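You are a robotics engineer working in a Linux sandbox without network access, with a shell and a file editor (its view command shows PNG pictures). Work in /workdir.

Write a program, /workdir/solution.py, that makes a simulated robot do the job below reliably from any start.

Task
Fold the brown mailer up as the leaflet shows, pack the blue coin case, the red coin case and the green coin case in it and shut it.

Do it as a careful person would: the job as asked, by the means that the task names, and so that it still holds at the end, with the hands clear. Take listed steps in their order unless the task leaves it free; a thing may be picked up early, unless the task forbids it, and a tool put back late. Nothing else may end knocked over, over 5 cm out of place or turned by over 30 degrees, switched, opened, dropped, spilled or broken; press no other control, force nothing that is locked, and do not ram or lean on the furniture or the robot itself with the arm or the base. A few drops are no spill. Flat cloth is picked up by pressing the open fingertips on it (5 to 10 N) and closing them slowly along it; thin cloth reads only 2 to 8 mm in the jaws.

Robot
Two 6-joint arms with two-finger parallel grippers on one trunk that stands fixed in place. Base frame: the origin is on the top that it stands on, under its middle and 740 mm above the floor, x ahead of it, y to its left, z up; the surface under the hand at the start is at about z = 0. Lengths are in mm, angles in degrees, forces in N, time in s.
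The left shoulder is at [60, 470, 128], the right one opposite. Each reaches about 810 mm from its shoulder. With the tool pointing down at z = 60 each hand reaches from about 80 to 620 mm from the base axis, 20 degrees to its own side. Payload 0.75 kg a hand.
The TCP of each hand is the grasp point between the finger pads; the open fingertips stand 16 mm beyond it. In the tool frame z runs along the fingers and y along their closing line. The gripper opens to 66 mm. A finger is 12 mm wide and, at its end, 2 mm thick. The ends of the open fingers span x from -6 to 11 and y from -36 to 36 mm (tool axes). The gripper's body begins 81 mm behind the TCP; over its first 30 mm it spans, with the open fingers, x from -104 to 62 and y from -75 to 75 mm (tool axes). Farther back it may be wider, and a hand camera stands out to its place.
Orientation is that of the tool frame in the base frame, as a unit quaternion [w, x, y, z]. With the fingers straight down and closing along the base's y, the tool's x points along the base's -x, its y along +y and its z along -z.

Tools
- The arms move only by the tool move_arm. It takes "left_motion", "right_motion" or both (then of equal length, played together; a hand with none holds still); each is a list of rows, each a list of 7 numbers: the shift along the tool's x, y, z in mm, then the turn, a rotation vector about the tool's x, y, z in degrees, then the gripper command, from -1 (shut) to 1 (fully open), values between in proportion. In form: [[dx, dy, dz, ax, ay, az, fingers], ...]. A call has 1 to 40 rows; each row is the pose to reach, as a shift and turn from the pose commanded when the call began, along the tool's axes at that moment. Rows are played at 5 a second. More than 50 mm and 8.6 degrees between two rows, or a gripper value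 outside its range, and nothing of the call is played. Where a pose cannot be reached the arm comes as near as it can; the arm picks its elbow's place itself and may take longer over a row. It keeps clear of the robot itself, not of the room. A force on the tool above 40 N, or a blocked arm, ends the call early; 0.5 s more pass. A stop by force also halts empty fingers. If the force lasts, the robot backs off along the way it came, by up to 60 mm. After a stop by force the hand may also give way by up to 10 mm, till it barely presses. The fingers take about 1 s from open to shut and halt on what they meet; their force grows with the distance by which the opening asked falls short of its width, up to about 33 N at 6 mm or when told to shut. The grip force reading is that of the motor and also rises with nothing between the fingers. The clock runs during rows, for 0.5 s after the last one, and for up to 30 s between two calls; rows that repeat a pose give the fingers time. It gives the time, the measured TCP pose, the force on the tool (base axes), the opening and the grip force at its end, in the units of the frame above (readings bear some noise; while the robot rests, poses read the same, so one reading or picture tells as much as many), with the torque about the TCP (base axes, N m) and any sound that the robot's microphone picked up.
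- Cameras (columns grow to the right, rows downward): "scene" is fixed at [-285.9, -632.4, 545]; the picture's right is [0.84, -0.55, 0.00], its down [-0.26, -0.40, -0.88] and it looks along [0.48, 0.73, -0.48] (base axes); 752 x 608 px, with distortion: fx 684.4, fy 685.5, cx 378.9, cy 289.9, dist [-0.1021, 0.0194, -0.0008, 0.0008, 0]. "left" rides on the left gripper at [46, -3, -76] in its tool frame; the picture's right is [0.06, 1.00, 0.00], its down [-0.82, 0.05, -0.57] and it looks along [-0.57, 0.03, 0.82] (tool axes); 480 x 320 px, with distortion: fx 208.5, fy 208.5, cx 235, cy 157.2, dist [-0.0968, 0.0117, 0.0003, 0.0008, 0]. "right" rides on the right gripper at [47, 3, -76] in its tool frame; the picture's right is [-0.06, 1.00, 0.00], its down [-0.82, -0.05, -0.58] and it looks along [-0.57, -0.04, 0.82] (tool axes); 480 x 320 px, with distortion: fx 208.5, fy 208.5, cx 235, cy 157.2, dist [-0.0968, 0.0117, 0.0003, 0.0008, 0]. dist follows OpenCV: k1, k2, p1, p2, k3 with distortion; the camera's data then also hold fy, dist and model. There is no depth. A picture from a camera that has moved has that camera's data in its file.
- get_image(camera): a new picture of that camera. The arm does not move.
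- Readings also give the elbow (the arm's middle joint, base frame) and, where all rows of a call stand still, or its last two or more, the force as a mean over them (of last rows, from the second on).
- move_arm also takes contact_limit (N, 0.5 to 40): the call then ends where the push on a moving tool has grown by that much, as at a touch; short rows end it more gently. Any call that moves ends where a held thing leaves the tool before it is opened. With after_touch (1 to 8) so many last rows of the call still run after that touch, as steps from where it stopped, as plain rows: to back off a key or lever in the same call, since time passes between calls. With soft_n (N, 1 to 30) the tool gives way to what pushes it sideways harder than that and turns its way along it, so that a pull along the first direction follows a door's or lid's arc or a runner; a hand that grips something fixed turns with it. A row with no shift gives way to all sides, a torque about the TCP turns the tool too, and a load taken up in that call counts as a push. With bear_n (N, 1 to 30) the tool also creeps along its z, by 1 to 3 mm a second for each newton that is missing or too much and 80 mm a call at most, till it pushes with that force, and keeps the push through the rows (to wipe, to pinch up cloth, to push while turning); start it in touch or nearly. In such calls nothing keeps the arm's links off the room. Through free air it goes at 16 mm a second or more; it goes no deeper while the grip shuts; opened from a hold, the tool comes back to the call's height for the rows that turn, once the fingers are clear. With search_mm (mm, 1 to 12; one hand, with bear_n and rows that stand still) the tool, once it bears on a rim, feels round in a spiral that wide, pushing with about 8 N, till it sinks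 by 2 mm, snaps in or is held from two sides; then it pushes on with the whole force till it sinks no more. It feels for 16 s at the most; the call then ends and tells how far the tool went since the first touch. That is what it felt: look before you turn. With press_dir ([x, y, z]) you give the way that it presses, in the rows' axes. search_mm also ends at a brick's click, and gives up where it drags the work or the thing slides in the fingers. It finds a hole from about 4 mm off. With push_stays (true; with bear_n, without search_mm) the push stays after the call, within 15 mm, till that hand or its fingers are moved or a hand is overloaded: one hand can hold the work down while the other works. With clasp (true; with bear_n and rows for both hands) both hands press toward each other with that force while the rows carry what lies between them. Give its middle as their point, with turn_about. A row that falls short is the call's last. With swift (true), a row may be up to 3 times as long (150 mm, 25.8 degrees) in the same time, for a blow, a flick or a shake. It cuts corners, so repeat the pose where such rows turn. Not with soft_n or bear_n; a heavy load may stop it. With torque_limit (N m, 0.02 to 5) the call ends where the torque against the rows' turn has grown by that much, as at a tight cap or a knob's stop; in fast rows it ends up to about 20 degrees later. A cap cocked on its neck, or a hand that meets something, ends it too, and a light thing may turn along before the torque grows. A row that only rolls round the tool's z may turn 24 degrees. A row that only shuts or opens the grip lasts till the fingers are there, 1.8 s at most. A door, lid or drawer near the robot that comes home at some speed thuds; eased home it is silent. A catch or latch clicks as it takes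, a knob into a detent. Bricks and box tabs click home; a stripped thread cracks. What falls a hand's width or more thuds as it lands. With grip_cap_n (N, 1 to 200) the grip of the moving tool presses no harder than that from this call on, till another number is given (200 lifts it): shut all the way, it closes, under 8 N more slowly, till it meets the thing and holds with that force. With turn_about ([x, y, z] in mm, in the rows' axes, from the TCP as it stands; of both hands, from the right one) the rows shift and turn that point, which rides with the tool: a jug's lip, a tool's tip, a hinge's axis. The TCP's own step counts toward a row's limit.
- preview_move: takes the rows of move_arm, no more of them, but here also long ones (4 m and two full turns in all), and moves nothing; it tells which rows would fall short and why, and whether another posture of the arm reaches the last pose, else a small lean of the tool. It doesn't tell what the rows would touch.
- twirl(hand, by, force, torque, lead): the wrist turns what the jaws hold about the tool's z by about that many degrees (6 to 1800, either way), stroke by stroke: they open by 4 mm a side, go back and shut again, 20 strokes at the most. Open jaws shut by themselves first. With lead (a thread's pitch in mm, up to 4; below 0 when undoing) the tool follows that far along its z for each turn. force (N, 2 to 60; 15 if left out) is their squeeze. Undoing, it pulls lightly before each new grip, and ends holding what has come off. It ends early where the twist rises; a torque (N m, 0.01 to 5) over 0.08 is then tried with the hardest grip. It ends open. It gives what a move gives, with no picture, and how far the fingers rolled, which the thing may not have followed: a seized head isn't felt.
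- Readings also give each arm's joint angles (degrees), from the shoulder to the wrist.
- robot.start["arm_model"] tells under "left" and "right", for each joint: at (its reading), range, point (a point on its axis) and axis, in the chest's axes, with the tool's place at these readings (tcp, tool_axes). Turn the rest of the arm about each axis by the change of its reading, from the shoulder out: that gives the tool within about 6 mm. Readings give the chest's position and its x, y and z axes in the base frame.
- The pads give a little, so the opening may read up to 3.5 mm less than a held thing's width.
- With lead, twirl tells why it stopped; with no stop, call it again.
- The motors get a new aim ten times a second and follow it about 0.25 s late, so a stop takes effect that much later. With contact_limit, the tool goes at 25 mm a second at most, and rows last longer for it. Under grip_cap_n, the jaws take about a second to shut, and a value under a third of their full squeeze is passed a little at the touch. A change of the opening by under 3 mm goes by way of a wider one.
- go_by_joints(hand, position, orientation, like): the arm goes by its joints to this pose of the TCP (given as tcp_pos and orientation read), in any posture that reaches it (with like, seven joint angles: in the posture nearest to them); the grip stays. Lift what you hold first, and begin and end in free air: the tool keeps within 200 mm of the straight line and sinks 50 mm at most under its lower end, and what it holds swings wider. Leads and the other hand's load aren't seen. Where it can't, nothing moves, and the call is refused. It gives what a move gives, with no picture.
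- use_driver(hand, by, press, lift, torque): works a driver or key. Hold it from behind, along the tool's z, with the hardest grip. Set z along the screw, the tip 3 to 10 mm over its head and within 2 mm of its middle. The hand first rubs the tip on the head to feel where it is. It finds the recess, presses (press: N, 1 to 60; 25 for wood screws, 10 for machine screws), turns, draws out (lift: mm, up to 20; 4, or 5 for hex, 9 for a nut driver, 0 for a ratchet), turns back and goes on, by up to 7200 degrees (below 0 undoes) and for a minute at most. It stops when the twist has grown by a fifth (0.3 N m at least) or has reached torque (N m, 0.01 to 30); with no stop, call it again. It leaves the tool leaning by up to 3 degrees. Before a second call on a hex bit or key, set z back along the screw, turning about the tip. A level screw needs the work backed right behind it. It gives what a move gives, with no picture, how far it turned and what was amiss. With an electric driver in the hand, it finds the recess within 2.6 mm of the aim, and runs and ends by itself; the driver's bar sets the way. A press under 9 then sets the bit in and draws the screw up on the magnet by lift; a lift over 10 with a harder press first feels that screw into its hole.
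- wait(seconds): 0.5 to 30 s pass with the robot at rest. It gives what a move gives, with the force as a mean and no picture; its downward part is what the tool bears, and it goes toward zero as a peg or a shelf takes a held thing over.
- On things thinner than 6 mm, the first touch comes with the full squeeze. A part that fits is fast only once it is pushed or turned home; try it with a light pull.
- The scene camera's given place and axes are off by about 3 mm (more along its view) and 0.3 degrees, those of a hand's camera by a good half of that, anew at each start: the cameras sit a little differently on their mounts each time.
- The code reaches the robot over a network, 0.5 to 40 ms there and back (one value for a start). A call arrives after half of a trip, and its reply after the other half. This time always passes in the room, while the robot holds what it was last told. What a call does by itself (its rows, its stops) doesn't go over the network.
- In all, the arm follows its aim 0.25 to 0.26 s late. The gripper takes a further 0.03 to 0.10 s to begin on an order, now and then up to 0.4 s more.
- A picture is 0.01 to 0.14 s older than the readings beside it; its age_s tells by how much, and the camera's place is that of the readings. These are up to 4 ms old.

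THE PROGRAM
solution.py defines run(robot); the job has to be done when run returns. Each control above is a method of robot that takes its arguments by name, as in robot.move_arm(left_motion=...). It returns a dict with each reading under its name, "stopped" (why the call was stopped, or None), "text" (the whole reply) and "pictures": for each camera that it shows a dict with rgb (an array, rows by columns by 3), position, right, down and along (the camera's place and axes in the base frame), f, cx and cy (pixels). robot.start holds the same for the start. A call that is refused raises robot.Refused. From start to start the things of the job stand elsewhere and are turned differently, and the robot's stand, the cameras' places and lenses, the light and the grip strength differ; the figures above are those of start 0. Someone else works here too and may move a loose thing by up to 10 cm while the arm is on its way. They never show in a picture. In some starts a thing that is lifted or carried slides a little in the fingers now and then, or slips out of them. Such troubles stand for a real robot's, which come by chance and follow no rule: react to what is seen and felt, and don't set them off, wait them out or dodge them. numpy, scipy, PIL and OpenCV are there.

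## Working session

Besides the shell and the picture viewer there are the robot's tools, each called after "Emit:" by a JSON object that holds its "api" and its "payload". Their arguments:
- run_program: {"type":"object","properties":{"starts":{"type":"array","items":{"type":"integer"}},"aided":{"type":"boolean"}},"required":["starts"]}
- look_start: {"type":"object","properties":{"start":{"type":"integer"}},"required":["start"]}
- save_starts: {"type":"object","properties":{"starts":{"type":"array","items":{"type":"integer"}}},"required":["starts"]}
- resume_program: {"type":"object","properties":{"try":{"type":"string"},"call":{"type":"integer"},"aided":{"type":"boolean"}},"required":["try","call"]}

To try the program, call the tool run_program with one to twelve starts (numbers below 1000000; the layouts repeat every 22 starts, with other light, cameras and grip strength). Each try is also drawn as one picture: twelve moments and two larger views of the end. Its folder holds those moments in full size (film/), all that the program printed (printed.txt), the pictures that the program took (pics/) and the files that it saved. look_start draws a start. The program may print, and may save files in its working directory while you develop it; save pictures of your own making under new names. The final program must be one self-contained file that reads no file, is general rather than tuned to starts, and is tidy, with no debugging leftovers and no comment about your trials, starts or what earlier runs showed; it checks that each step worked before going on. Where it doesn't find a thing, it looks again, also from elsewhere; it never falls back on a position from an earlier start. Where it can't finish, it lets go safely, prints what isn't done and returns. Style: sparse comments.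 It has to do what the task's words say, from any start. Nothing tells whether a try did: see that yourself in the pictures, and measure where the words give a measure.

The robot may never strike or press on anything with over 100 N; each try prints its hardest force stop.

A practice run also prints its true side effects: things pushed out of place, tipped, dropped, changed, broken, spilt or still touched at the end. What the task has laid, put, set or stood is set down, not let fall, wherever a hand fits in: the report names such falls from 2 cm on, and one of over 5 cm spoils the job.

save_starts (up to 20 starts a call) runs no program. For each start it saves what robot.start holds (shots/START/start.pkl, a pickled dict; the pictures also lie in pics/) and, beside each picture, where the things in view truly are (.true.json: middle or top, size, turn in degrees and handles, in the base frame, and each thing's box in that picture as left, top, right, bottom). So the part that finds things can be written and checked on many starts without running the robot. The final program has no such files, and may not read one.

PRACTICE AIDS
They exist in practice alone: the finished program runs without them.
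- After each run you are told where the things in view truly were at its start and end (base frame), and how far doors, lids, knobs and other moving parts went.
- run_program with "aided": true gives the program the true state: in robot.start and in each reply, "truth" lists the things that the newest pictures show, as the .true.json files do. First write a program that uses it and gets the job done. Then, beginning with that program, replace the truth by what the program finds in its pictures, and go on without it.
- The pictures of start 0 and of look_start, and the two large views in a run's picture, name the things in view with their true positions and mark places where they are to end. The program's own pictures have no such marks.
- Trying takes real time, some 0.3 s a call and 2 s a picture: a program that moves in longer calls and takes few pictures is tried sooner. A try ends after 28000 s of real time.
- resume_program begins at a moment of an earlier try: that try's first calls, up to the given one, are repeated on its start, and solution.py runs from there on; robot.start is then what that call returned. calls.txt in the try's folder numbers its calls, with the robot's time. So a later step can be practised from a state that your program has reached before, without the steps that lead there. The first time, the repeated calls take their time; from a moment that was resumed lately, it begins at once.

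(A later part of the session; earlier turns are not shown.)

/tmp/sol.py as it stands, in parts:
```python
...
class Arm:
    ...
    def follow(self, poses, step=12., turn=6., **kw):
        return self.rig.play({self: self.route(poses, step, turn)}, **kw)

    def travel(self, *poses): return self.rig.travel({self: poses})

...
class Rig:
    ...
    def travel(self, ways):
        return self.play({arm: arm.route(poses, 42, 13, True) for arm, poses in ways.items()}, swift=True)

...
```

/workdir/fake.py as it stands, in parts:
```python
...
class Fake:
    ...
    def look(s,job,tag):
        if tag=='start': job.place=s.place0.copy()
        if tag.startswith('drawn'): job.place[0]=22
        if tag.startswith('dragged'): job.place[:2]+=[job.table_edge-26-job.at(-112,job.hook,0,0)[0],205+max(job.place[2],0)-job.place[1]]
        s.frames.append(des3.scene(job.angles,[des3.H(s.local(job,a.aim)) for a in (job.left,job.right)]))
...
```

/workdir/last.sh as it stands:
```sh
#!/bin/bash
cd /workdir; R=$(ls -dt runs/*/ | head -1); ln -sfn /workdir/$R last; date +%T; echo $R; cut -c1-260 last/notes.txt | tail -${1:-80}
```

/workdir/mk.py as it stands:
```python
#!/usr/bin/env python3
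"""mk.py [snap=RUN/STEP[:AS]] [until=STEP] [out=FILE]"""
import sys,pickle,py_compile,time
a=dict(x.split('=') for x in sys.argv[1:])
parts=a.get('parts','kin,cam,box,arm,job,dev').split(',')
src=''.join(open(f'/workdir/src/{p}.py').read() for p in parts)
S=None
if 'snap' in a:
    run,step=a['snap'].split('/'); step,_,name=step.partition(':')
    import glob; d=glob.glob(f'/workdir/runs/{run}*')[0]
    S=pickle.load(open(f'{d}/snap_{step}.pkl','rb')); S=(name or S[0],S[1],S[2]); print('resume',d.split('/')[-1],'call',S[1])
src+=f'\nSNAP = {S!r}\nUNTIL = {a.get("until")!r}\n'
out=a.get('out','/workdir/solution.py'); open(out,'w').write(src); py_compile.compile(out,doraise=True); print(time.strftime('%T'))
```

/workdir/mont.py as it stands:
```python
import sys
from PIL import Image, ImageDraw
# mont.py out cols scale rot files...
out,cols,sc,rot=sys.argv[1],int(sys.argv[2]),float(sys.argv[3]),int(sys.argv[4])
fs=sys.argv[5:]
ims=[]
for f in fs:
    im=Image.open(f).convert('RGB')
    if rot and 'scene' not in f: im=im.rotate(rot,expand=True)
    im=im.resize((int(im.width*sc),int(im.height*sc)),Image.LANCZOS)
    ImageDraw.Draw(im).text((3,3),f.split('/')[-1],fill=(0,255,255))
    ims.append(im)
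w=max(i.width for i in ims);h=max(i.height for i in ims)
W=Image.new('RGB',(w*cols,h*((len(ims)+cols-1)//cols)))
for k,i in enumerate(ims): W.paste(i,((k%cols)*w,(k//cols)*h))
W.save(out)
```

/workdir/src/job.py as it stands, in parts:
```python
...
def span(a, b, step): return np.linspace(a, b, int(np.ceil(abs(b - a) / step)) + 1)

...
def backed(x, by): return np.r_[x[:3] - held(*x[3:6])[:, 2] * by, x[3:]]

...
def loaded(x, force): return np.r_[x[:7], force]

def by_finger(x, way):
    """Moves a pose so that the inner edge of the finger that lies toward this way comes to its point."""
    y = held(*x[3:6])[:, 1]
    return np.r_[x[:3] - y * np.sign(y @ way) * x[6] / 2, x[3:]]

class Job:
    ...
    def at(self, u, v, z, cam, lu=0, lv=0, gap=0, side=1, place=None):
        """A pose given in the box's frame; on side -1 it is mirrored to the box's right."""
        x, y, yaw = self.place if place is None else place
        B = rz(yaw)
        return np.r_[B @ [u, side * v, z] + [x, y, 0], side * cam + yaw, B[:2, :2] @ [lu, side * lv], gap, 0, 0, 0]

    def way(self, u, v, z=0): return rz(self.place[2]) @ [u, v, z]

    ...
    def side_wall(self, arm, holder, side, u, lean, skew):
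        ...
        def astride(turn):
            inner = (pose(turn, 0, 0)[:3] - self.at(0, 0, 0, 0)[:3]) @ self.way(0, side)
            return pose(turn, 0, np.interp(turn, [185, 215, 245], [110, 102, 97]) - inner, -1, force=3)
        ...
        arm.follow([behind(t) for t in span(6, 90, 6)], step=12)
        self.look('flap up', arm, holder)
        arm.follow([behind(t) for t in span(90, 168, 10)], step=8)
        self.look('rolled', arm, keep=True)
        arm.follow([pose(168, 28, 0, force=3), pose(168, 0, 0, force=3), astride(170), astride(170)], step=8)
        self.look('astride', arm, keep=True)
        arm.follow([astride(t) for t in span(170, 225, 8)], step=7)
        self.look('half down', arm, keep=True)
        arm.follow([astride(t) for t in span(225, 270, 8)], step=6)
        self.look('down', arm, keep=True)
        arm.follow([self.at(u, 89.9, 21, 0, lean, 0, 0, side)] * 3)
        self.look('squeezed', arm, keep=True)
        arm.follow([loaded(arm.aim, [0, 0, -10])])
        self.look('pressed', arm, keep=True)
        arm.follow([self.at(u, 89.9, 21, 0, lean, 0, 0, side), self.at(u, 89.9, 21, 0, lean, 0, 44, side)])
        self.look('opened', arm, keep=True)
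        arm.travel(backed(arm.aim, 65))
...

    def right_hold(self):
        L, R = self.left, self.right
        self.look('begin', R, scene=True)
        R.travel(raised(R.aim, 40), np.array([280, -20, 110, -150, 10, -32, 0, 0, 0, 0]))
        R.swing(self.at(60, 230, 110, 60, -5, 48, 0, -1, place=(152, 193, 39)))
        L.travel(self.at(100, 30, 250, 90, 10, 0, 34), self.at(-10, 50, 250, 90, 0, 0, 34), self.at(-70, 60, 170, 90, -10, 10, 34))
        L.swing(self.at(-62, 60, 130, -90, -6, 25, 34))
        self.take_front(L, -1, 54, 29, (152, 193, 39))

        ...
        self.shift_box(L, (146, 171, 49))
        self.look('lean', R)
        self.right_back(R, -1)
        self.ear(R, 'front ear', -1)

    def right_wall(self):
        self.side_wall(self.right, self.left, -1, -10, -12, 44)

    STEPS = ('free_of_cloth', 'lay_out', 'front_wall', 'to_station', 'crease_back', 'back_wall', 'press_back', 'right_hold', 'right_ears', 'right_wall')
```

View /workdir/v/a.png

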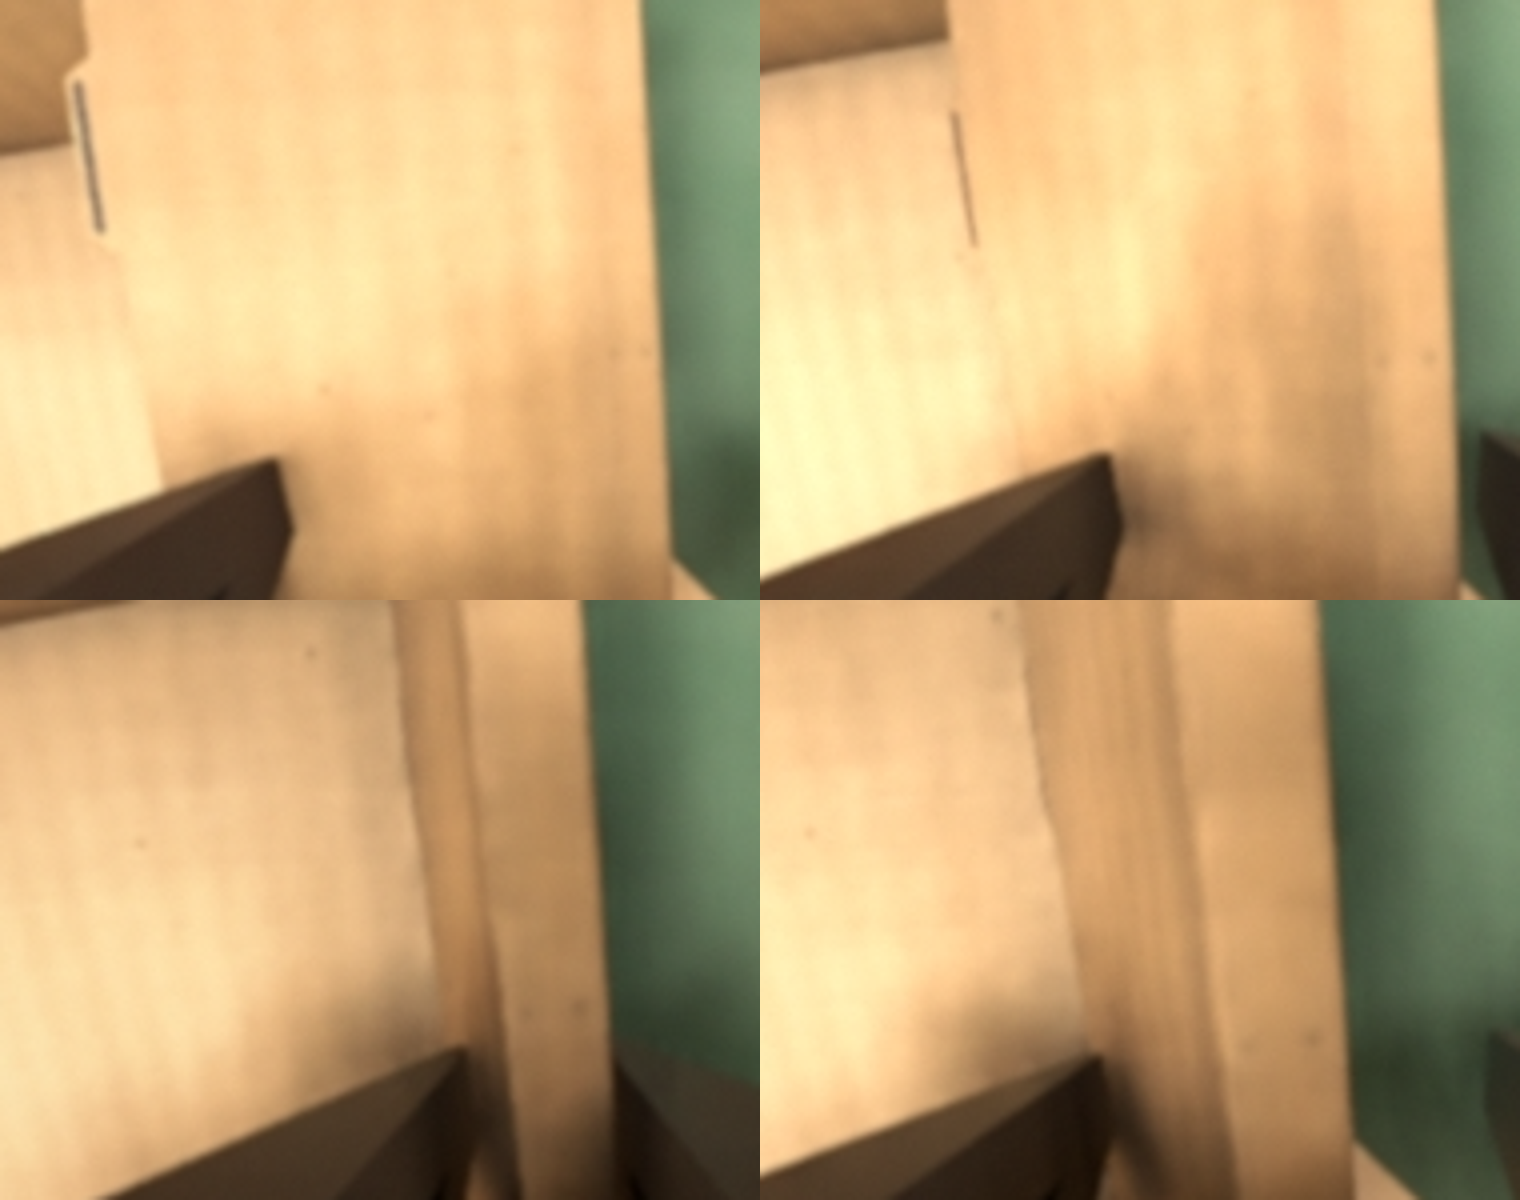

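```bash
cd /workdir && python3 - <<'E'
import pickle
L=pickle.load(open('/workdir/last/log.pkl','rb'))
for name,kw,r in L[-18:]:
    if name=='get_image':
        print('--')
        for t in r['truth']:
            if ('right' in t['name'] and ('inner' in t['name'] or 'top' in t['name'] or 'outer' in t['name'])) or t['name']=='brown mailer': print('  ',{k:v for k,v in t.items() if k not in('box','shut','open')})
    else: print(name, r.get('text')[-400:].replace('\n',' | ') if 'click' in r['text'] else '')
E
```

```text
--
   {'name': 'brown mailer', 'centre': [145.0, 175.0, 2.0], 'size': [186.0, 111.0, 3.0], 'yaw': -40.0, 'tilt': 0, 'foot_top_z': [0.0, 3.0]}
   {'name': 'brown mailer right inner wall', 'centre': [219.0, 113.0, 94.0], 'handles': [[217.0, 115.0, 115.0]], 'moves': 'turns', 'axis': [-0.64, -0.77, 0.0], 'pivot': [221.0, 111.0, 66.0], 'now': 6.3, 'shut_open': [90.0, 0.0]}
   {'name': 'brown mailer right wall top', 'centre': [221.0, 111.0, 63.0], 'moves': 'turns', 'axis': [-0.64, -0.77, 0.0], 'pivot': [221.0, 111.0, 59.0], 'now': 7.2, 'shut_open': [90.0, 0.0]}
   {'name': 'brown mailer right outer wall', 'centre': [219.0, 113.0, 31.0], 'moves': 'turns', 'axis': [-0.64, -0.77, 0.0], 'pivot': [217.0, 115.0, 2.0], 'now': 83.7, 'shut_open': [90.0, 0.0]}
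move_arm 
--
   {'name': 'brown mailer', 'centre': [145.0, 175.0, 2.0], 'size': [186.0, 111.0, 3.0], 'yaw': -40.0, 'tilt': 0, 'foot_top_z': [0.0, 3.0]}
   {'name': 'brown mailer right inner wall', 'centre': [191.0, 137.0, 71.0], 'handles': [[175.0, 150.0, 77.0]], 'moves': 'turns', 'axis': [-0.64, -0.77, 0.0], 'pivot': [212.0, 119.0, 63.0], 'now': 12.6, 'shut_open': [90.0, 0.0]}
   {'name': 'brown mailer right wall top', 'centre': [214.0, 117.0, 61.0], 'moves': 'turns', 'axis': [-0.64, -0.77, 0.0], 'pivot': [216.0, 115.0, 60.0], 'now': 60.5, 'shut_open': [90.0, 0.0]}
   {'name': 'brown mailer right outer wall', 'centre': [216.0, 115.0, 31.0], 'moves': 'turns', 'axis': [-0.64, -0.77, 0.0], 'pivot': [217.0, 115.0, 2.0], 'now': 90.6, 'shut_open': [90.0, 0.0]}
move_arm 
--
   {'name': 'brown mailer', 'centre': [145.0, 175.0, 2.0], 'size': [186.0, 111.0, 3.0], 'yaw': -40.0, 'tilt': 0, 'foot_top_z': [0.0, 3.0]}
   {'name': 'brown mailer right inner wall', 'centre': [196.0, 132.0, 67.0], 'handles': [[180.0, 145.0, 71.0]], 'moves': 'turns', 'axis': [-0.64, -0.77, 0.0], 'pivot': [217.0, 114.0, 61.0], 'now': 9.4, 'shut_open': [90.0, 0.0]}
   {'name': 'brown mailer right wall top', 'centre': [220.0, 112.0, 60.0], 'moves': 'turns', 'axis': [-0.64, -0.77, 0.0], 'pivot': [222.0, 110.0, 59.0], 'now': 76.4, 'shut_open': [90.0, 0.0]}
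   {'name': 'brown mailer right outer wall', 'centre': [219.0, 112.0, 31.0], 'moves': 'turns', 'axis': [-0.64, -0.77, 0.0], 'pivot': [217.0, 115.0, 2.0], 'now': 83.1, 'shut_open': [90.0, 0.0]}
move_arm 
--
   {'name': 'brown mailer', 'centre': [145.0, 174.0, 2.0], 'size': [186.0, 111.0, 3.0], 'yaw': -40.0, 'tilt': 0, 'foot_top_z': [0.0, 3.0]}
   {'name': 'brown mailer right wall top', 'centre': [216.0, 115.0, 60.0], 'moves': 'turns', 'axis': [-0.64, -0.77, 0.0], 'pivot': [219.0, 113.0, 59.0], 'now': 82.4, 'shut_open': [90.0, 0.0]}
   {'name': 'brown mailer right inner wall', 'centre': [197.0, 131.0, 42.0], 'handles': [[185.0, 141.0, 29.0]], 'moves': 'turns', 'axis': [-0.64, -0.77, 0.0], 'pivot': [214.0, 117.0, 61.0], 'now': 50.8, 'shut_open': [90.0, 0.0]}
   {'name': 'brown mailer right outer wall', 'centre': [218.0, 114.0, 31.0], 'moves': 'turns', 'axis': [-0.64, -0.77, 0.0], 'pivot': [217.0, 115.0, 2.0], 'now': 87.1, 'shut_open': [90.0, 0.0]}
move_arm 
--
   {'name': 'brown mailer', 'centre': [146.0, 173.0, 2.0], 'size': [186.0, 111.0, 3.0], 'yaw': -40.0, 'tilt': 0, 'foot_top_z': [0.0, 3.0]}
   {'name': 'brown mailer right wall top', 'centre': [215.0, 115.0, 60.0], 'moves': 'turns', 'axis': [-0.65, -0.76, 0.0], 'pivot': [218.0, 112.0, 60.0], 'now': 83.6, 'shut_open': [90.0, 0.0]}
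   {'name': 'brown mailer right inner wall', 'centre': [207.0, 121.0, 33.0], 'handles': [[203.0, 125.0, 13.0]], 'moves': 'turns', 'axis': [-0.65, -0.76, 0.0], 'pivot': [213.0, 117.0, 60.0], 'now': 82.8, 'shut_open': [90.0, 0.0]}
   {'name': 'brown mailer right outer wall', 'centre': [217.0, 113.0, 31.0], 'moves': 'turns', 'axis': [-0.65, -0.76, 0.0], 'pivot': [217.0, 113.0, 2.0], 'now': 88.8, 'shut_open': [90.0, 0.0]}
move_arm 
--
   {'name': 'brown mailer', 'centre': [146.0, 173.0, 2.0], 'size': [186.0, 111.0, 3.0], 'yaw': -40.0, 'tilt': 0, 'foot_top_z': [0.0, 3.0]}
   {'name': 'brown mailer right wall top', 'centre': [214.0, 115.0, 60.0], 'moves': 'turns', 'axis': [-0.65, -0.76, 0.0], 'pivot': [217.0, 113.0, 60.0], 'now': 77.7, 'shut_open': [90.0, 0.0]}
   {'name': 'brown mailer right inner wall', 'centre': [207.0, 121.0, 33.0], 'handles': [[204.0, 124.0, 13.0]], 'moves': 'turns', 'axis': [-0.65, -0.76, 0.0], 'pivot': [212.0, 117.0, 61.0], 'now': 90.1, 'shut_open': [90.0, 0.0]}
   {'name': 'brown mailer right outer wall', 'centre': [217.0, 113.0, 31.0], 'moves': 'turns', 'axis': [-0.65, -0.76, 0.0], 'pivot': [217.0, 113.0, 2.0], 'now': 90.1, 'shut_open': [90.0, 0.0]}
move_arm 
--
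   {'name': 'brown mailer', 'centre': [146.0, 173.0, 2.0], 'size': [186.0, 111.0, 3.0], 'yaw': -40.0, 'tilt': 0, 'foot_top_z': [0.0, 3.0]}
   {'name': 'brown mailer right wall top', 'centre': [214.0, 115.0, 60.0], 'moves': 'turns', 'axis': [-0.65, -0.76, 0.0], 'pivot': [217.0, 113.0, 60.0], 'now': 77.1, 'shut_open': [90.0, 0.0]}
   {'name': 'brown mailer right inner wall', 'centre': [207.0, 121.0, 33.0], 'handles': [[204.0, 124.0, 13.0]], 'moves': 'turns', 'axis': [-0.65, -0.76, 0.0], 'pivot': [212.0, 117.0, 61.0], 'now': 90.8, 'shut_open': [90.0, 0.0]}
   {'name': 'brown mailer right outer wall', 'centre': [217.0, 113.0, 31.0], 'moves': 'turns', 'axis': [-0.65, -0.76, 0.0], 'pivot': [217.0, 113.0, 2.0], 'now': 90.3, 'shut_open': [90.0, 0.0]}
move_arm 
--
   {'name': 'brown mailer', 'centre': [146.0, 173.0, 2.0], 'size': [186.0, 111.0, 3.0], 'yaw': -40.0, 'tilt': 0, 'foot_top_z': [0.0, 3.0]}
   {'name': 'brown mailer right outer wall', 'centre': [217.0, 112.0, 31.0], 'moves': 'turns', 'axis': [-0.65, -0.76, 0.0], 'pivot': [217.0, 113.0, 2.0], 'now': 88.3, 'shut_open': [90.0, 0.0]}
   {'name': 'brown mailer right inner wall', 'centre': [205.0, 123.0, 35.0], 'handles': [[199.0, 128.0, 15.0]], 'moves': 'turns', 'axis': [-0.65, -0.76, 0.0], 'pivot': [213.0, 116.0, 61.0], 'now': 80.8, 'shut_open': [90.0, 0.0]}
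   {'name': 'brown mailer right wall top', 'centre': [215.0, 114.0, 60.0], 'moves': 'turns', 'axis': [-0.65, -0.76, 0.0], 'pivot': [218.0, 111.0, 60.0], 'now': 78.5, 'shut_open': [90.0, 0.0]}
move_arm 
--
   {'name': 'brown mailer', 'centre': [146.0, 172.0, 2.0], 'size': [186.0, 111.0, 3.0], 'yaw': -41.0, 'tilt': 0, 'foot_top_z': [0.0, 3.0]}
   {'name': 'brown mailer right inner wall', 'centre': [227.0, 101.0, 70.0], 'handles': [[215.0, 112.0, 83.0]], 'moves': 'turns', 'axis': [-0.66, -0.75, 0.0], 'pivot': [244.0, 87.0, 53.0], 'now': 46.3, 'shut_open': [90.0, 0.0]}
   {'name': 'brown mailer right wall top', 'centre': [244.0, 86.0, 50.0], 'moves': 'turns', 'axis': [-0.66, -0.75, 0.0], 'pivot': [244.0, 86.0, 46.0], 'now': 45.8, 'shut_open': [90.0, 0.0]}
   {'name': 'brown mailer right outer wall', 'centre': [230.0, 98.0, 24.0], 'moves': 'turns', 'axis': [-0.66, -0.75, 0.0], 'pivot': [216.0, 111.0, 2.0], 'now': 50.0, 'shut_open': [90.0, 0.0]}
--
   {'name': 'brown mailer', 'centre': [146.0, 172.0, 2.0], 'size': [186.0, 111.0, 3.0], 'yaw': -41.0, 'tilt': 0, 'foot_top_z': [0.0, 3.0]}
   {'name': 'brown mailer right inner wall', 'centre': [227.0, 101.0, 70.0], 'handles': [[215.0, 112.0, 83.0]], 'moves': 'turns', 'axis': [-0.66, -0.75, 0.0], 'pivot': [244.0, 87.0, 53.0], 'now': 46.3, 'shut_open': [90.0, 0.0]}
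   {'name': 'brown mailer right wall top', 'centre': [244.0, 86.0, 50.0], 'moves': 'turns', 'axis': [-0.66, -0.75, 0.0], 'pivot': [244.0, 86.0, 46.0], 'now': 45.8, 'shut_open': [90.0, 0.0]}
   {'name': 'brown mailer right outer wall', 'centre': [230.0, 98.0, 24.0], 'moves': 'turns', 'axis': [-0.66, -0.75, 0.0], 'pivot': [216.0, 111.0, 2.0], 'now': 50.0, 'shut_open': [90.0, 0.0]}
```

```bash
cd /workdir && python3 - <<'E'
import pickle
L=pickle.load(open('/workdir/last/log.pkl','rb'))
for name,kw,r in L[-14:]:
    if name=='move_arm':
        print(r['text'].replace('\n',' | ')[-520:]); print()
E
python3 mont.py v/a.png 2 1.3 0 last/pics/230_right.png last/pics/231_left.png last/pics/228_right.png last/pics/217_right.png; ls last/film; ls last/pics | grep scene | tail -3
```

```text
_elbow: [44.7, 429.5, 430.7] | right_tcp_pos: [191.7, 111.5, 57.8] | right_orientation: [-0.066, 0.896, 0.419, 0.133] | right_ft_force: [-3.4, -13.4, 0.5] | right_wrist_torque: [0.17, -0.02, 0.04] | right_finger_gap: 42.2 | right_grasp_force: 0.6 | right_joint angles: [80.0, 43.4, 0.0, 57.5, -9.0, 64.3, -147.4] | right_elbow: [104.9, -226.0, 305.0] | right joints allow a turn about the tool's z of: [320.0, -20.0] | chest position: [-0.1, -0.0, 128.0] | chest axes: [[1.0, 0.0, 0.0], [0.0, 1.0, 0.0], [0.0, 0.0, 1.0]]

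w: [44.7, 429.5, 430.7] | right_tcp_pos: [197.0, 108.2, 51.7] | right_orientation: [-0.056, 0.9, 0.42, 0.1] | right_ft_force: [0.1, 5.6, 7.8] | right_wrist_torque: [0.59, 0.2, 0.02] | right_finger_gap: 15.3 | right_grasp_force: 20.6 | right_joint angles: [78.5, 45.8, 0.0, 53.4, -5.7, 68.8, -150.1] | right_elbow: [110.7, -218.5, 296.4] | right joints allow a turn about the tool's z of: [320.0, -20.0] | chest position: [-0.1, -0.0, 128.0] | chest axes: [[1.0, 0.0, 0.0001], [0.0, 1.0, 0.0001], [-0.0001, -0.0001, 1.0]]

 [47.2, 427.9, 430.7] | right_tcp_pos: [196.6, 107.9, 51.9] | right_orientation: [-0.055, 0.901, 0.419, 0.096] | right_ft_force: [-4.4, -8.0, 7.8] | right_wrist_torque: [0.39, 0.26, -0.03] | right_finger_gap: 14.4 | right_grasp_force: 33.2 | right_joint angles: [78.4, 46.0, 0.0, 53.0, -5.4, 69.4, -150.0] | right_elbow: [112.2, -217.8, 295.3] | right joints allow a turn about the tool's z of: [320.0, -20.0] | chest position: [-0.1, -0.0, 128.0] | chest axes: [[1.0, 0.0, 0.0], [0.0, 1.0, 0.0001], [0.0, -0.0001, 1.0]]

 427.9, 430.7] | right_tcp_pos: [196.5, 108.0, 51.8] | right_orientation: [-0.055, 0.901, 0.419, 0.096] | right_ft_force: [-4.3, -6.3, 14.5] | right_wrist_torque: [0.48, 0.32, 0.04] | right_finger_gap: 14.3 | right_grasp_force: 32.8 | right_joint angles: [78.4, 46.0, 0.0, 52.9, -5.4, 69.4, -150.1] | right_elbow: [113.9, -219.0, 290.6] | right joints allow a turn about the tool's z of: [320.0, -20.0] | chest position: [-0.1, -0.0, 128.0] | chest axes: [[1.0, 0.0, 0.0001], [0.0, 1.0, 0.0001], [-0.0001, -0.0001, 1.0]]

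pos: [199.7, 104.5, 39.1] | right_orientation: [-0.042, 0.901, 0.423, 0.09] | right_ft_force: [-3.8, -10.9, -1.0] | right_mean force: [-3.53, -9.27, -0.37] | right_wrist_torque: [0.18, -0.05, 0.0] | right_finger_gap: 44.5 | right_grasp_force: 1.0 | right_joint angles: [78.1, 47.3, 0.0, 52.9, -5.7, 69.8, -150.7] | right_elbow: [114.0, -215.7, 287.1] | right joints allow a turn about the tool's z of: [320.0, -20.0] | chest position: [-0.1, -0.0, 128.0] | chest axes: [[1.0, 0.0, 0.0], [0.0, 1.0, 0.0], [0.0, 0.0, 1.0]]

 left_elbow: [47.2, 427.9, 430.7] | right_tcp_pos: [193.0, 95.5, 109.1] | right_orientation: [-0.048, 0.901, 0.42, 0.095] | right_ft_force: [1.0, 4.3, -2.0] | right_wrist_torque: [0.16, 0.03, 0.0] | right_finger_gap: 44.4 | right_grasp_force: 0.1 | right_joint angles: [78.6, 41.4, 0.0, 50.4, -5.6, 77.3, -150.7] | right_elbow: [108.2, -231.1, 315.2] | right joints allow a turn about the tool's z of: [320.0, -20.0] | chest position: [-0.1, -0.0, 128.0] | chest axes: [[1.0, 0.0, 0.0], [0.0, 1.0, 0.0], [0.0, 0.0, 1.0]]

00_117s.png
01_124s.png
02_134s.png
03_141s.png
04_151s.png
05_160s.png
06_179s.png
07_185s.png
08_195s.png
09_208s.png
10_220s.png
11_221s.png
190_scene.json
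190_scene.png
```

View /workdir/v/a.png

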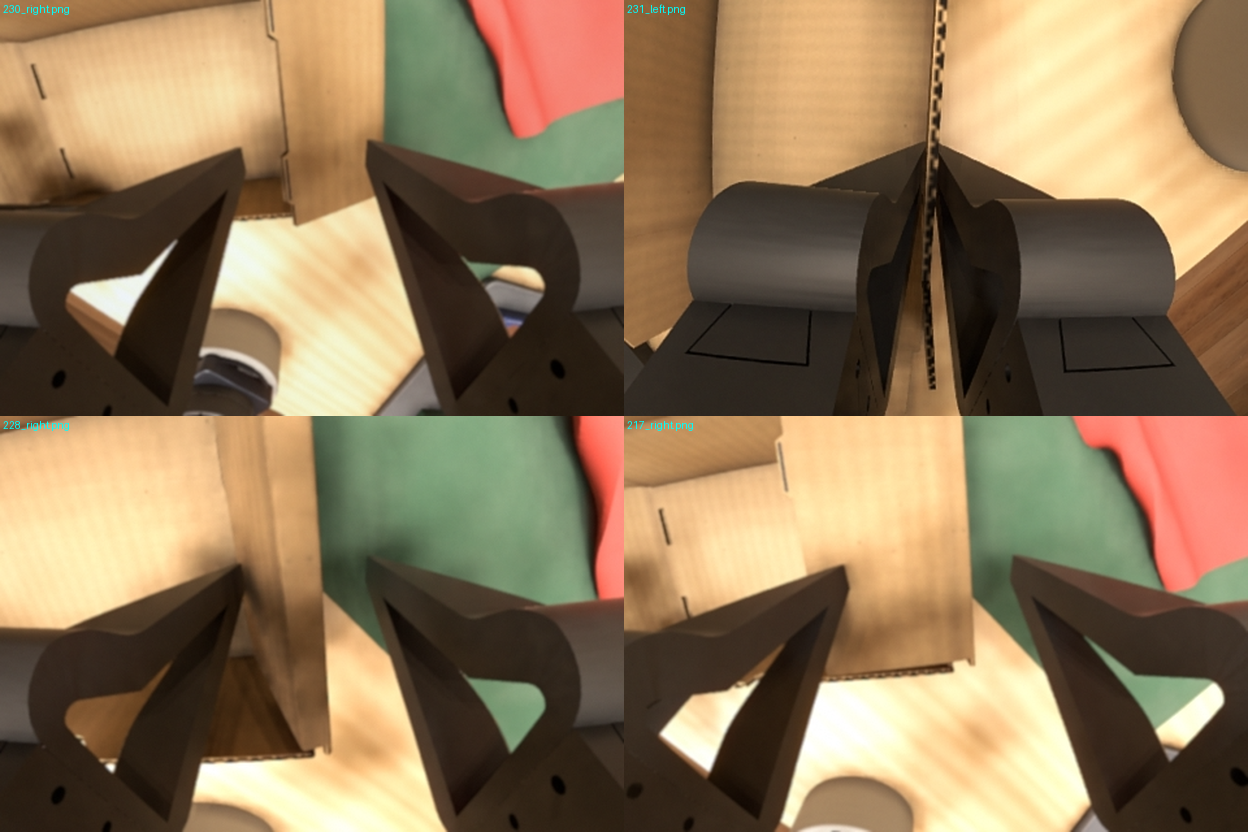

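```bash
cd /workdir && python3 - <<'E'
s=open('src/job.py').read()
a=s.index("        arm.follow([astride(t) for t in span(225, 270, 8)], step=6)")
b=s.index("    def right_hold(self):")
s=s[:a]+'''
    def click_home(self, arm, side, u, lean):
        def pose(v, z, lv, gap, down=0):
            return loaded(by_finger(self.at(u, v, z, 0, lean, lv, gap, side), self.way(0, -side)), [0, 0, -down])
        arm.follow([pose(66, 28, -8, 38), pose(75, 24.5, -11, 29)], step=6)
        self.look('near', arm, keep=True)
        home = pose(84.9, 24, -11, 16.5, 3)
        arm.follow([home], step=4)
        self.look('nearer', arm, keep=True)
        def shut(lv, down, gap=0):
            x = pose(84.9, 24, lv, 10 + .6 * max(-lv, 0), down)
            x[6] = gap
            return x
        arm.follow([shut(-11, 6)] * 3)
        self.look('squeezed', arm, keep=True)
        arm.follow([shut(2, 4)], turn=2)
        self.look('rocked out', arm, keep=True)
        arm.follow([shut(-14, 8)], turn=2)
        self.look('rocked in', arm, keep=True)
        arm.follow([shut(-14, 8, 18)] * 2)
        self.look('eased', arm, keep=True)
        arm.follow([shut(0, 0, 44)] * 2)
        self.look('opened', arm, keep=True)
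        arm.travel(backed(arm.aim, 65))
        self.look('side free', arm)

'''+s[b:]
s=s.replace("""        self.side_wall(self.right, self.left, -1, -10, -12, 44)
""","""        self.side_wall(self.right, self.left, -1, -10, -12, 44)

    def right_click(self):
        self.click_home(self.right, -1, -10, -12)
""").replace("'right_wall')","'right_wall', 'right_click')")
open('src/job.py','w').write(s)
E
python3 fake.py snap=043/right_wall lim=10 | tail -30; ./mk.py snap=043/right_wall
```

```text
== right_wall 172 0.0
== right_click 181 16.3
== end 189 26.5

resume 043_start7 call 172
01:42:17
```

Emit:
{"api": "resume_program", "payload": {"try": "043_start7", "call": 172, "aided": true}}

```text
start 7: the program ran to its end; ended at 228 s after 33 calls; force stops 0; side effects: sale mailer front is still touched; picture: runs/044_start7/film.png
truly, at the start (base frame, mm): brown mailer middle [127.0, 150.0, 2.0], turned -85.0 degrees; blue coin case middle [214.0, -195.0, 12.0], turned 118.0 degrees; brown mailer inside top [131.0, 151.0, 3.0], turned -85.0 degrees; red coin case middle [137.0, -232.0, 12.0], turned 110.0 degrees; green coin case middle [60.0, -268.0, 12.0], turned 121.0 degrees; brown mailer right lid wing middle [305.0, 63.0, 2.0], turned to -0.0 degrees (shut 90.0, open 0.0); brown mailer right back ear middle [221.0, 44.0, 2.0], turned to -0.0 degrees (shut 90.0, open 0.0); brown tray middle [460.0, -230.0, 15.0], turned -90.0 degrees; brown mailer right wall top middle [142.0, -4.0, 2.0], turned to -0.0 degrees (shut 90.0, open 0.0); brown mailer right outer wall middle [139.0, 28.0, 2.0], turned to 0.0 degrees (shut 90.0, open 0.0); brown mailer right inner wall middle [145.0, -35.0, 2.0], turned to -0.0 degrees (shut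 90.0, open 0.0); brown mailer lid middle [294.0, 166.0, 2.0], turned to 0.4 degrees (shut 90.0, open 0.0); brown mailer back wall middle [212.0, 158.0, 2.0], turned to 0.2 degrees (shut 90.0, open 0.0); red cloth middle [432.0, 130.0, 10.0], its own corners [[385.0, 322.0, 1.0], [374.0, -63.0, 1.0], [503.0, -63.0, 1.0], [478.0, 325.0, 2.0]], 41% lying open; brown mailer tuck flap middle [373.0, 173.0, 3.0], turned to 0.1 degrees (shut 90.0, open 0.0); grey goods tray middle [137.0, -232.0, 6.0], turned 115.0 degrees
truly, at the end (base frame, mm): brown mailer middle [146.0, 172.0, 2.0], turned -41.0 degrees; blue coin case middle [214.0, -195.0, 12.0], turned 118.0 degrees; brown mailer inside top [149.0, 175.0, 3.0], turned -41.0 degrees; red coin case middle [137.0, -232.0, 12.0], turned 110.0 degrees; green coin case middle [60.0, -268.0, 12.0], turned 121.0 degrees; brown mailer left front ear middle [21.0, 201.0, 29.0], turned to -6.1 degrees (shut 90.0, open 0.0); brown mailer right wall top middle [214.0, 113.0, 60.0], turned to 78.5 degrees (shut 90.0, open 0.0); brown mailer front wall middle [109.0, 129.0, 30.0], turned to 86.8 degrees (shut 90.0, open 0.0); brown mailer right inner wall middle [211.0, 116.0, 32.0], turned to 100.6 degrees (shut 90.0, open 0.0); brown mailer right outer wall middle [217.0, 111.0, 31.0], turned to 89.6 degrees (shut 90.0, open 0.0); brown mailer right lid wing middle [263.0, 150.0, 114.0], turned to 0.0 degrees (shut 90.0, open 0.0); brown mailer left outer wall middle [53.0, 252.0, 2.0], turned to 0.8 degrees (shut 90.0, open 0.0); brown mailer left wall top middle [29.0, 273.0, 2.0], turned to 0.7 degrees (shut 90.0, open 0.0); brown mailer lid middle [185.0, 217.0, 113.0], turned to 8.9 degrees (shut 90.0, open 0.0); brown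 mailer left back ear middle [101.0, 294.0, 29.0], turned to -10.2 degrees (shut 90.0, open 0.0); brown mailer back wall middle [184.0, 217.0, 31.0], turned to 83.8 degrees (shut 90.0, open 0.0)
truly, parts that move: brown mailer right lid wing turns from 90 (shut) to 0 (open) degrees: -0 at the start, -0 to -0 on the way, 0 at the end; brown mailer right back ear turns from 90 (shut) to 0 (open) degrees: -0 at the start, -10.2 to 146 on the way, 89.4 at the end; brown mailer right wall top turns from 90 (shut) to 0 (open) degrees: -0 at the start, -0 to 87.7 on the way, 78.5 at the end; brown mailer right outer wall turns from 90 (shut) to 0 (open) degrees: 0 at the start, 0 to 90.6 on the way, 89.6 at the end; brown mailer right inner wall turns from 90 (shut) to 0 (open) degrees: -0 at the start, -0 to 119.9 on the way, 100.6 at the end; brown mailer lid turns from 90 (shut) to 0 (open) degrees: 0.4 at the start, 0.4 to 9.4 on the way, 8.9 at the end; brown mailer back wall turns from 90 (shut) to 0 (open) degrees: 0.2 at the start, 0.2 to 84.9 on the way, 83.8 at the end; brown mailer tuck flap turns from 90 (shut) to 0 (open) degrees: 0.1 at the start, 0.1 to 0.1 on the way, 0.1 at the end
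```

```bash
cd /workdir && ./last.sh 36 | grep -v "l tip"
```

```text
01:47:06
runs/044_start7/
[185] rolled t=210.5 [145.0, 175.0, 2.0] -40.0 0 back=82.5 front=86.6 Lfront ear=-6.1 Louter=0.9 lid=8.9 Rback ear=91.5 Rfront ear=95.0 Rinner=12.5 Router=90.6 Rtop=64.2
       r tip [ -7.9 -40.9  81.1] miss [-0.7 -1.4  0.6] F [10.   2.7  1.1] gap 28.3 shift [ 2.   0.  -7.1]
[187] astride t=213.5 [145.0, 174.0, 2.0] -40.0 0 front=86.7 Lfront ear=-6.1 Louter=0.9 lid=8.9 Rback ear=88.2 Rfront ear=95.0 Rinner=9.6 Router=83.6 Rtop=75.4
       r tip [-11.5 -79.4  70.1] miss [-1.5  0.7 -0.7] F [12.5  8.8  2. ] gap 59.6 shift [ 2.   0.  -7.1]
[189] half down t=215.2 [145.0, 174.0, 2.0] -40.0 0 back=83.2 front=87.1 Lfront ear=-6.1 Louter=0.9 Rback ear=88.8 Rfront ear=93.0 Rinner=56.1 Router=86.3 Rtop=75.2
       r tip [ -9.7 -77.9  38.2] miss [0.3 1.5 3.9] F [-10.3  -6.3   1.5] gap 42.4 shift [ 2.   0.  -7.1]
== right_click 189 215.2
[191] near t=216.4 [145.0, 173.0, 2.0] -41.0 0 back=83.5 front=87.2 Lfront ear=-6.1 Louter=0.8 Rback ear=89.2 Rfront ear=90.3 Rinner=68.1 Router=88.6 Rtop=87.7
       r tip [-11.8 -83.6  30.7] miss [-1.5  5.6  3.5] F [-4.7 -1.5  1.3] gap 27.6 shift [ 2.   0.  -7.1]
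[193] nearer t=217.9 [145.0, 172.0, 2.0] -41.0 0 back=83.8 front=87.1 Lfront ear=-6.1 Louter=0.8 Rback ear=89.3 Rfront ear=89.4 Rinner=93.6 Router=89.0 Rtop=76.5
       r tip [-11.2 -87.3  30.9] miss [-1.1  5.7  5.3] F [15.  13.4  3.8] gap 17.2 shift [ 2.   0.  -7.1]
[195] squeezed t=218.8 [146.0, 173.0, 2.0] -41.0 0 back=83.8 front=86.8 Lfront ear=-6.1 Louter=0.8 Rback ear=90.0 Rfront ear=90.0 Rinner=111.5 Router=90.4 Rtop=68.5
       r tip [-10.5 -88.8  31.7] miss [-0.3  4.3  6.1] F [12.6 10.6  3.7] gap 10.7 shift [ 2.   0.  -7.1]
[197] rocked out t=220.9 [146.0, 173.0, 2.0] -41.0 0 back=83.8 front=86.7 Lfront ear=-6.1 Louter=0.8 Rback ear=89.9 Rfront ear=89.9 Rinner=119.9 Router=90.4 Rtop=59.7
       r tip [-10.2 -87.9  33.1] miss [-0.2  2.   9.3] F [8.5 6.6 5.4] gap 7.9 shift [ 2.   0.  -7.1]
   # 198 heard: click, click
[199] rocked in t=223.1 [146.0, 172.0, 2.0] -41.0 0 back=83.8 front=86.8 Lfront ear=-6.1 Louter=0.8 Rback ear=90.0 Rfront ear=90.0 Rinner=100.6 Router=90.4 Rtop=79.7
       r tip [-10.9 -89.4  29.9] miss [-0.7  4.4  3.7] F [-13.   -8.3   4.6] gap 12.5 shift [ 2.   0.  -7.1]
[201] eased t=225.1 [146.0, 172.0, 2.0] -41.0 0 back=83.8 front=86.8 Lfront ear=-6.1 Louter=0.8 Rback ear=89.4 Rfront ear=89.5 Rinner=100.6 Router=89.6 Rtop=78.5
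       r tip [-10.9 -89.5  30.1] miss [-0.6  4.4  3.9] F [-1.   0.2 -0.1] gap 18.7 shift [ 2.   0.  -7.1]
[203] opened t=226.3 [146.0, 172.0, 2.0] -41.0 0 back=83.8 front=86.8 Lfront ear=-6.1 Louter=0.8 Rback ear=89.4 Rfront ear=89.5 Rinner=100.6 Router=89.6 Rtop=78.5
       r tip [ -9.1 -90.2  23.1] miss [ 0.9 -0.3 -0.9] F [15.1  8.2 -0.3] gap 43.7 shift [ 2.   0.  -7.1]
[205] side free t=227.6 [146.0, 172.0, 2.0] -41.0 0 front=86.8 Lfront ear=-6.1 Louter=0.8 lid=8.9 Rback ear=89.4 Rfront ear=89.5 Rinner=100.6 Router=89.6 Rtop=78.5
       r tip [-22.8 -88.7  89.5] miss [0.7 1.2 1.9] F [-1.1 -0.  -4.7] gap 43.7 shift [ 2.   0.  -7.1]
== end 205 227.6
```

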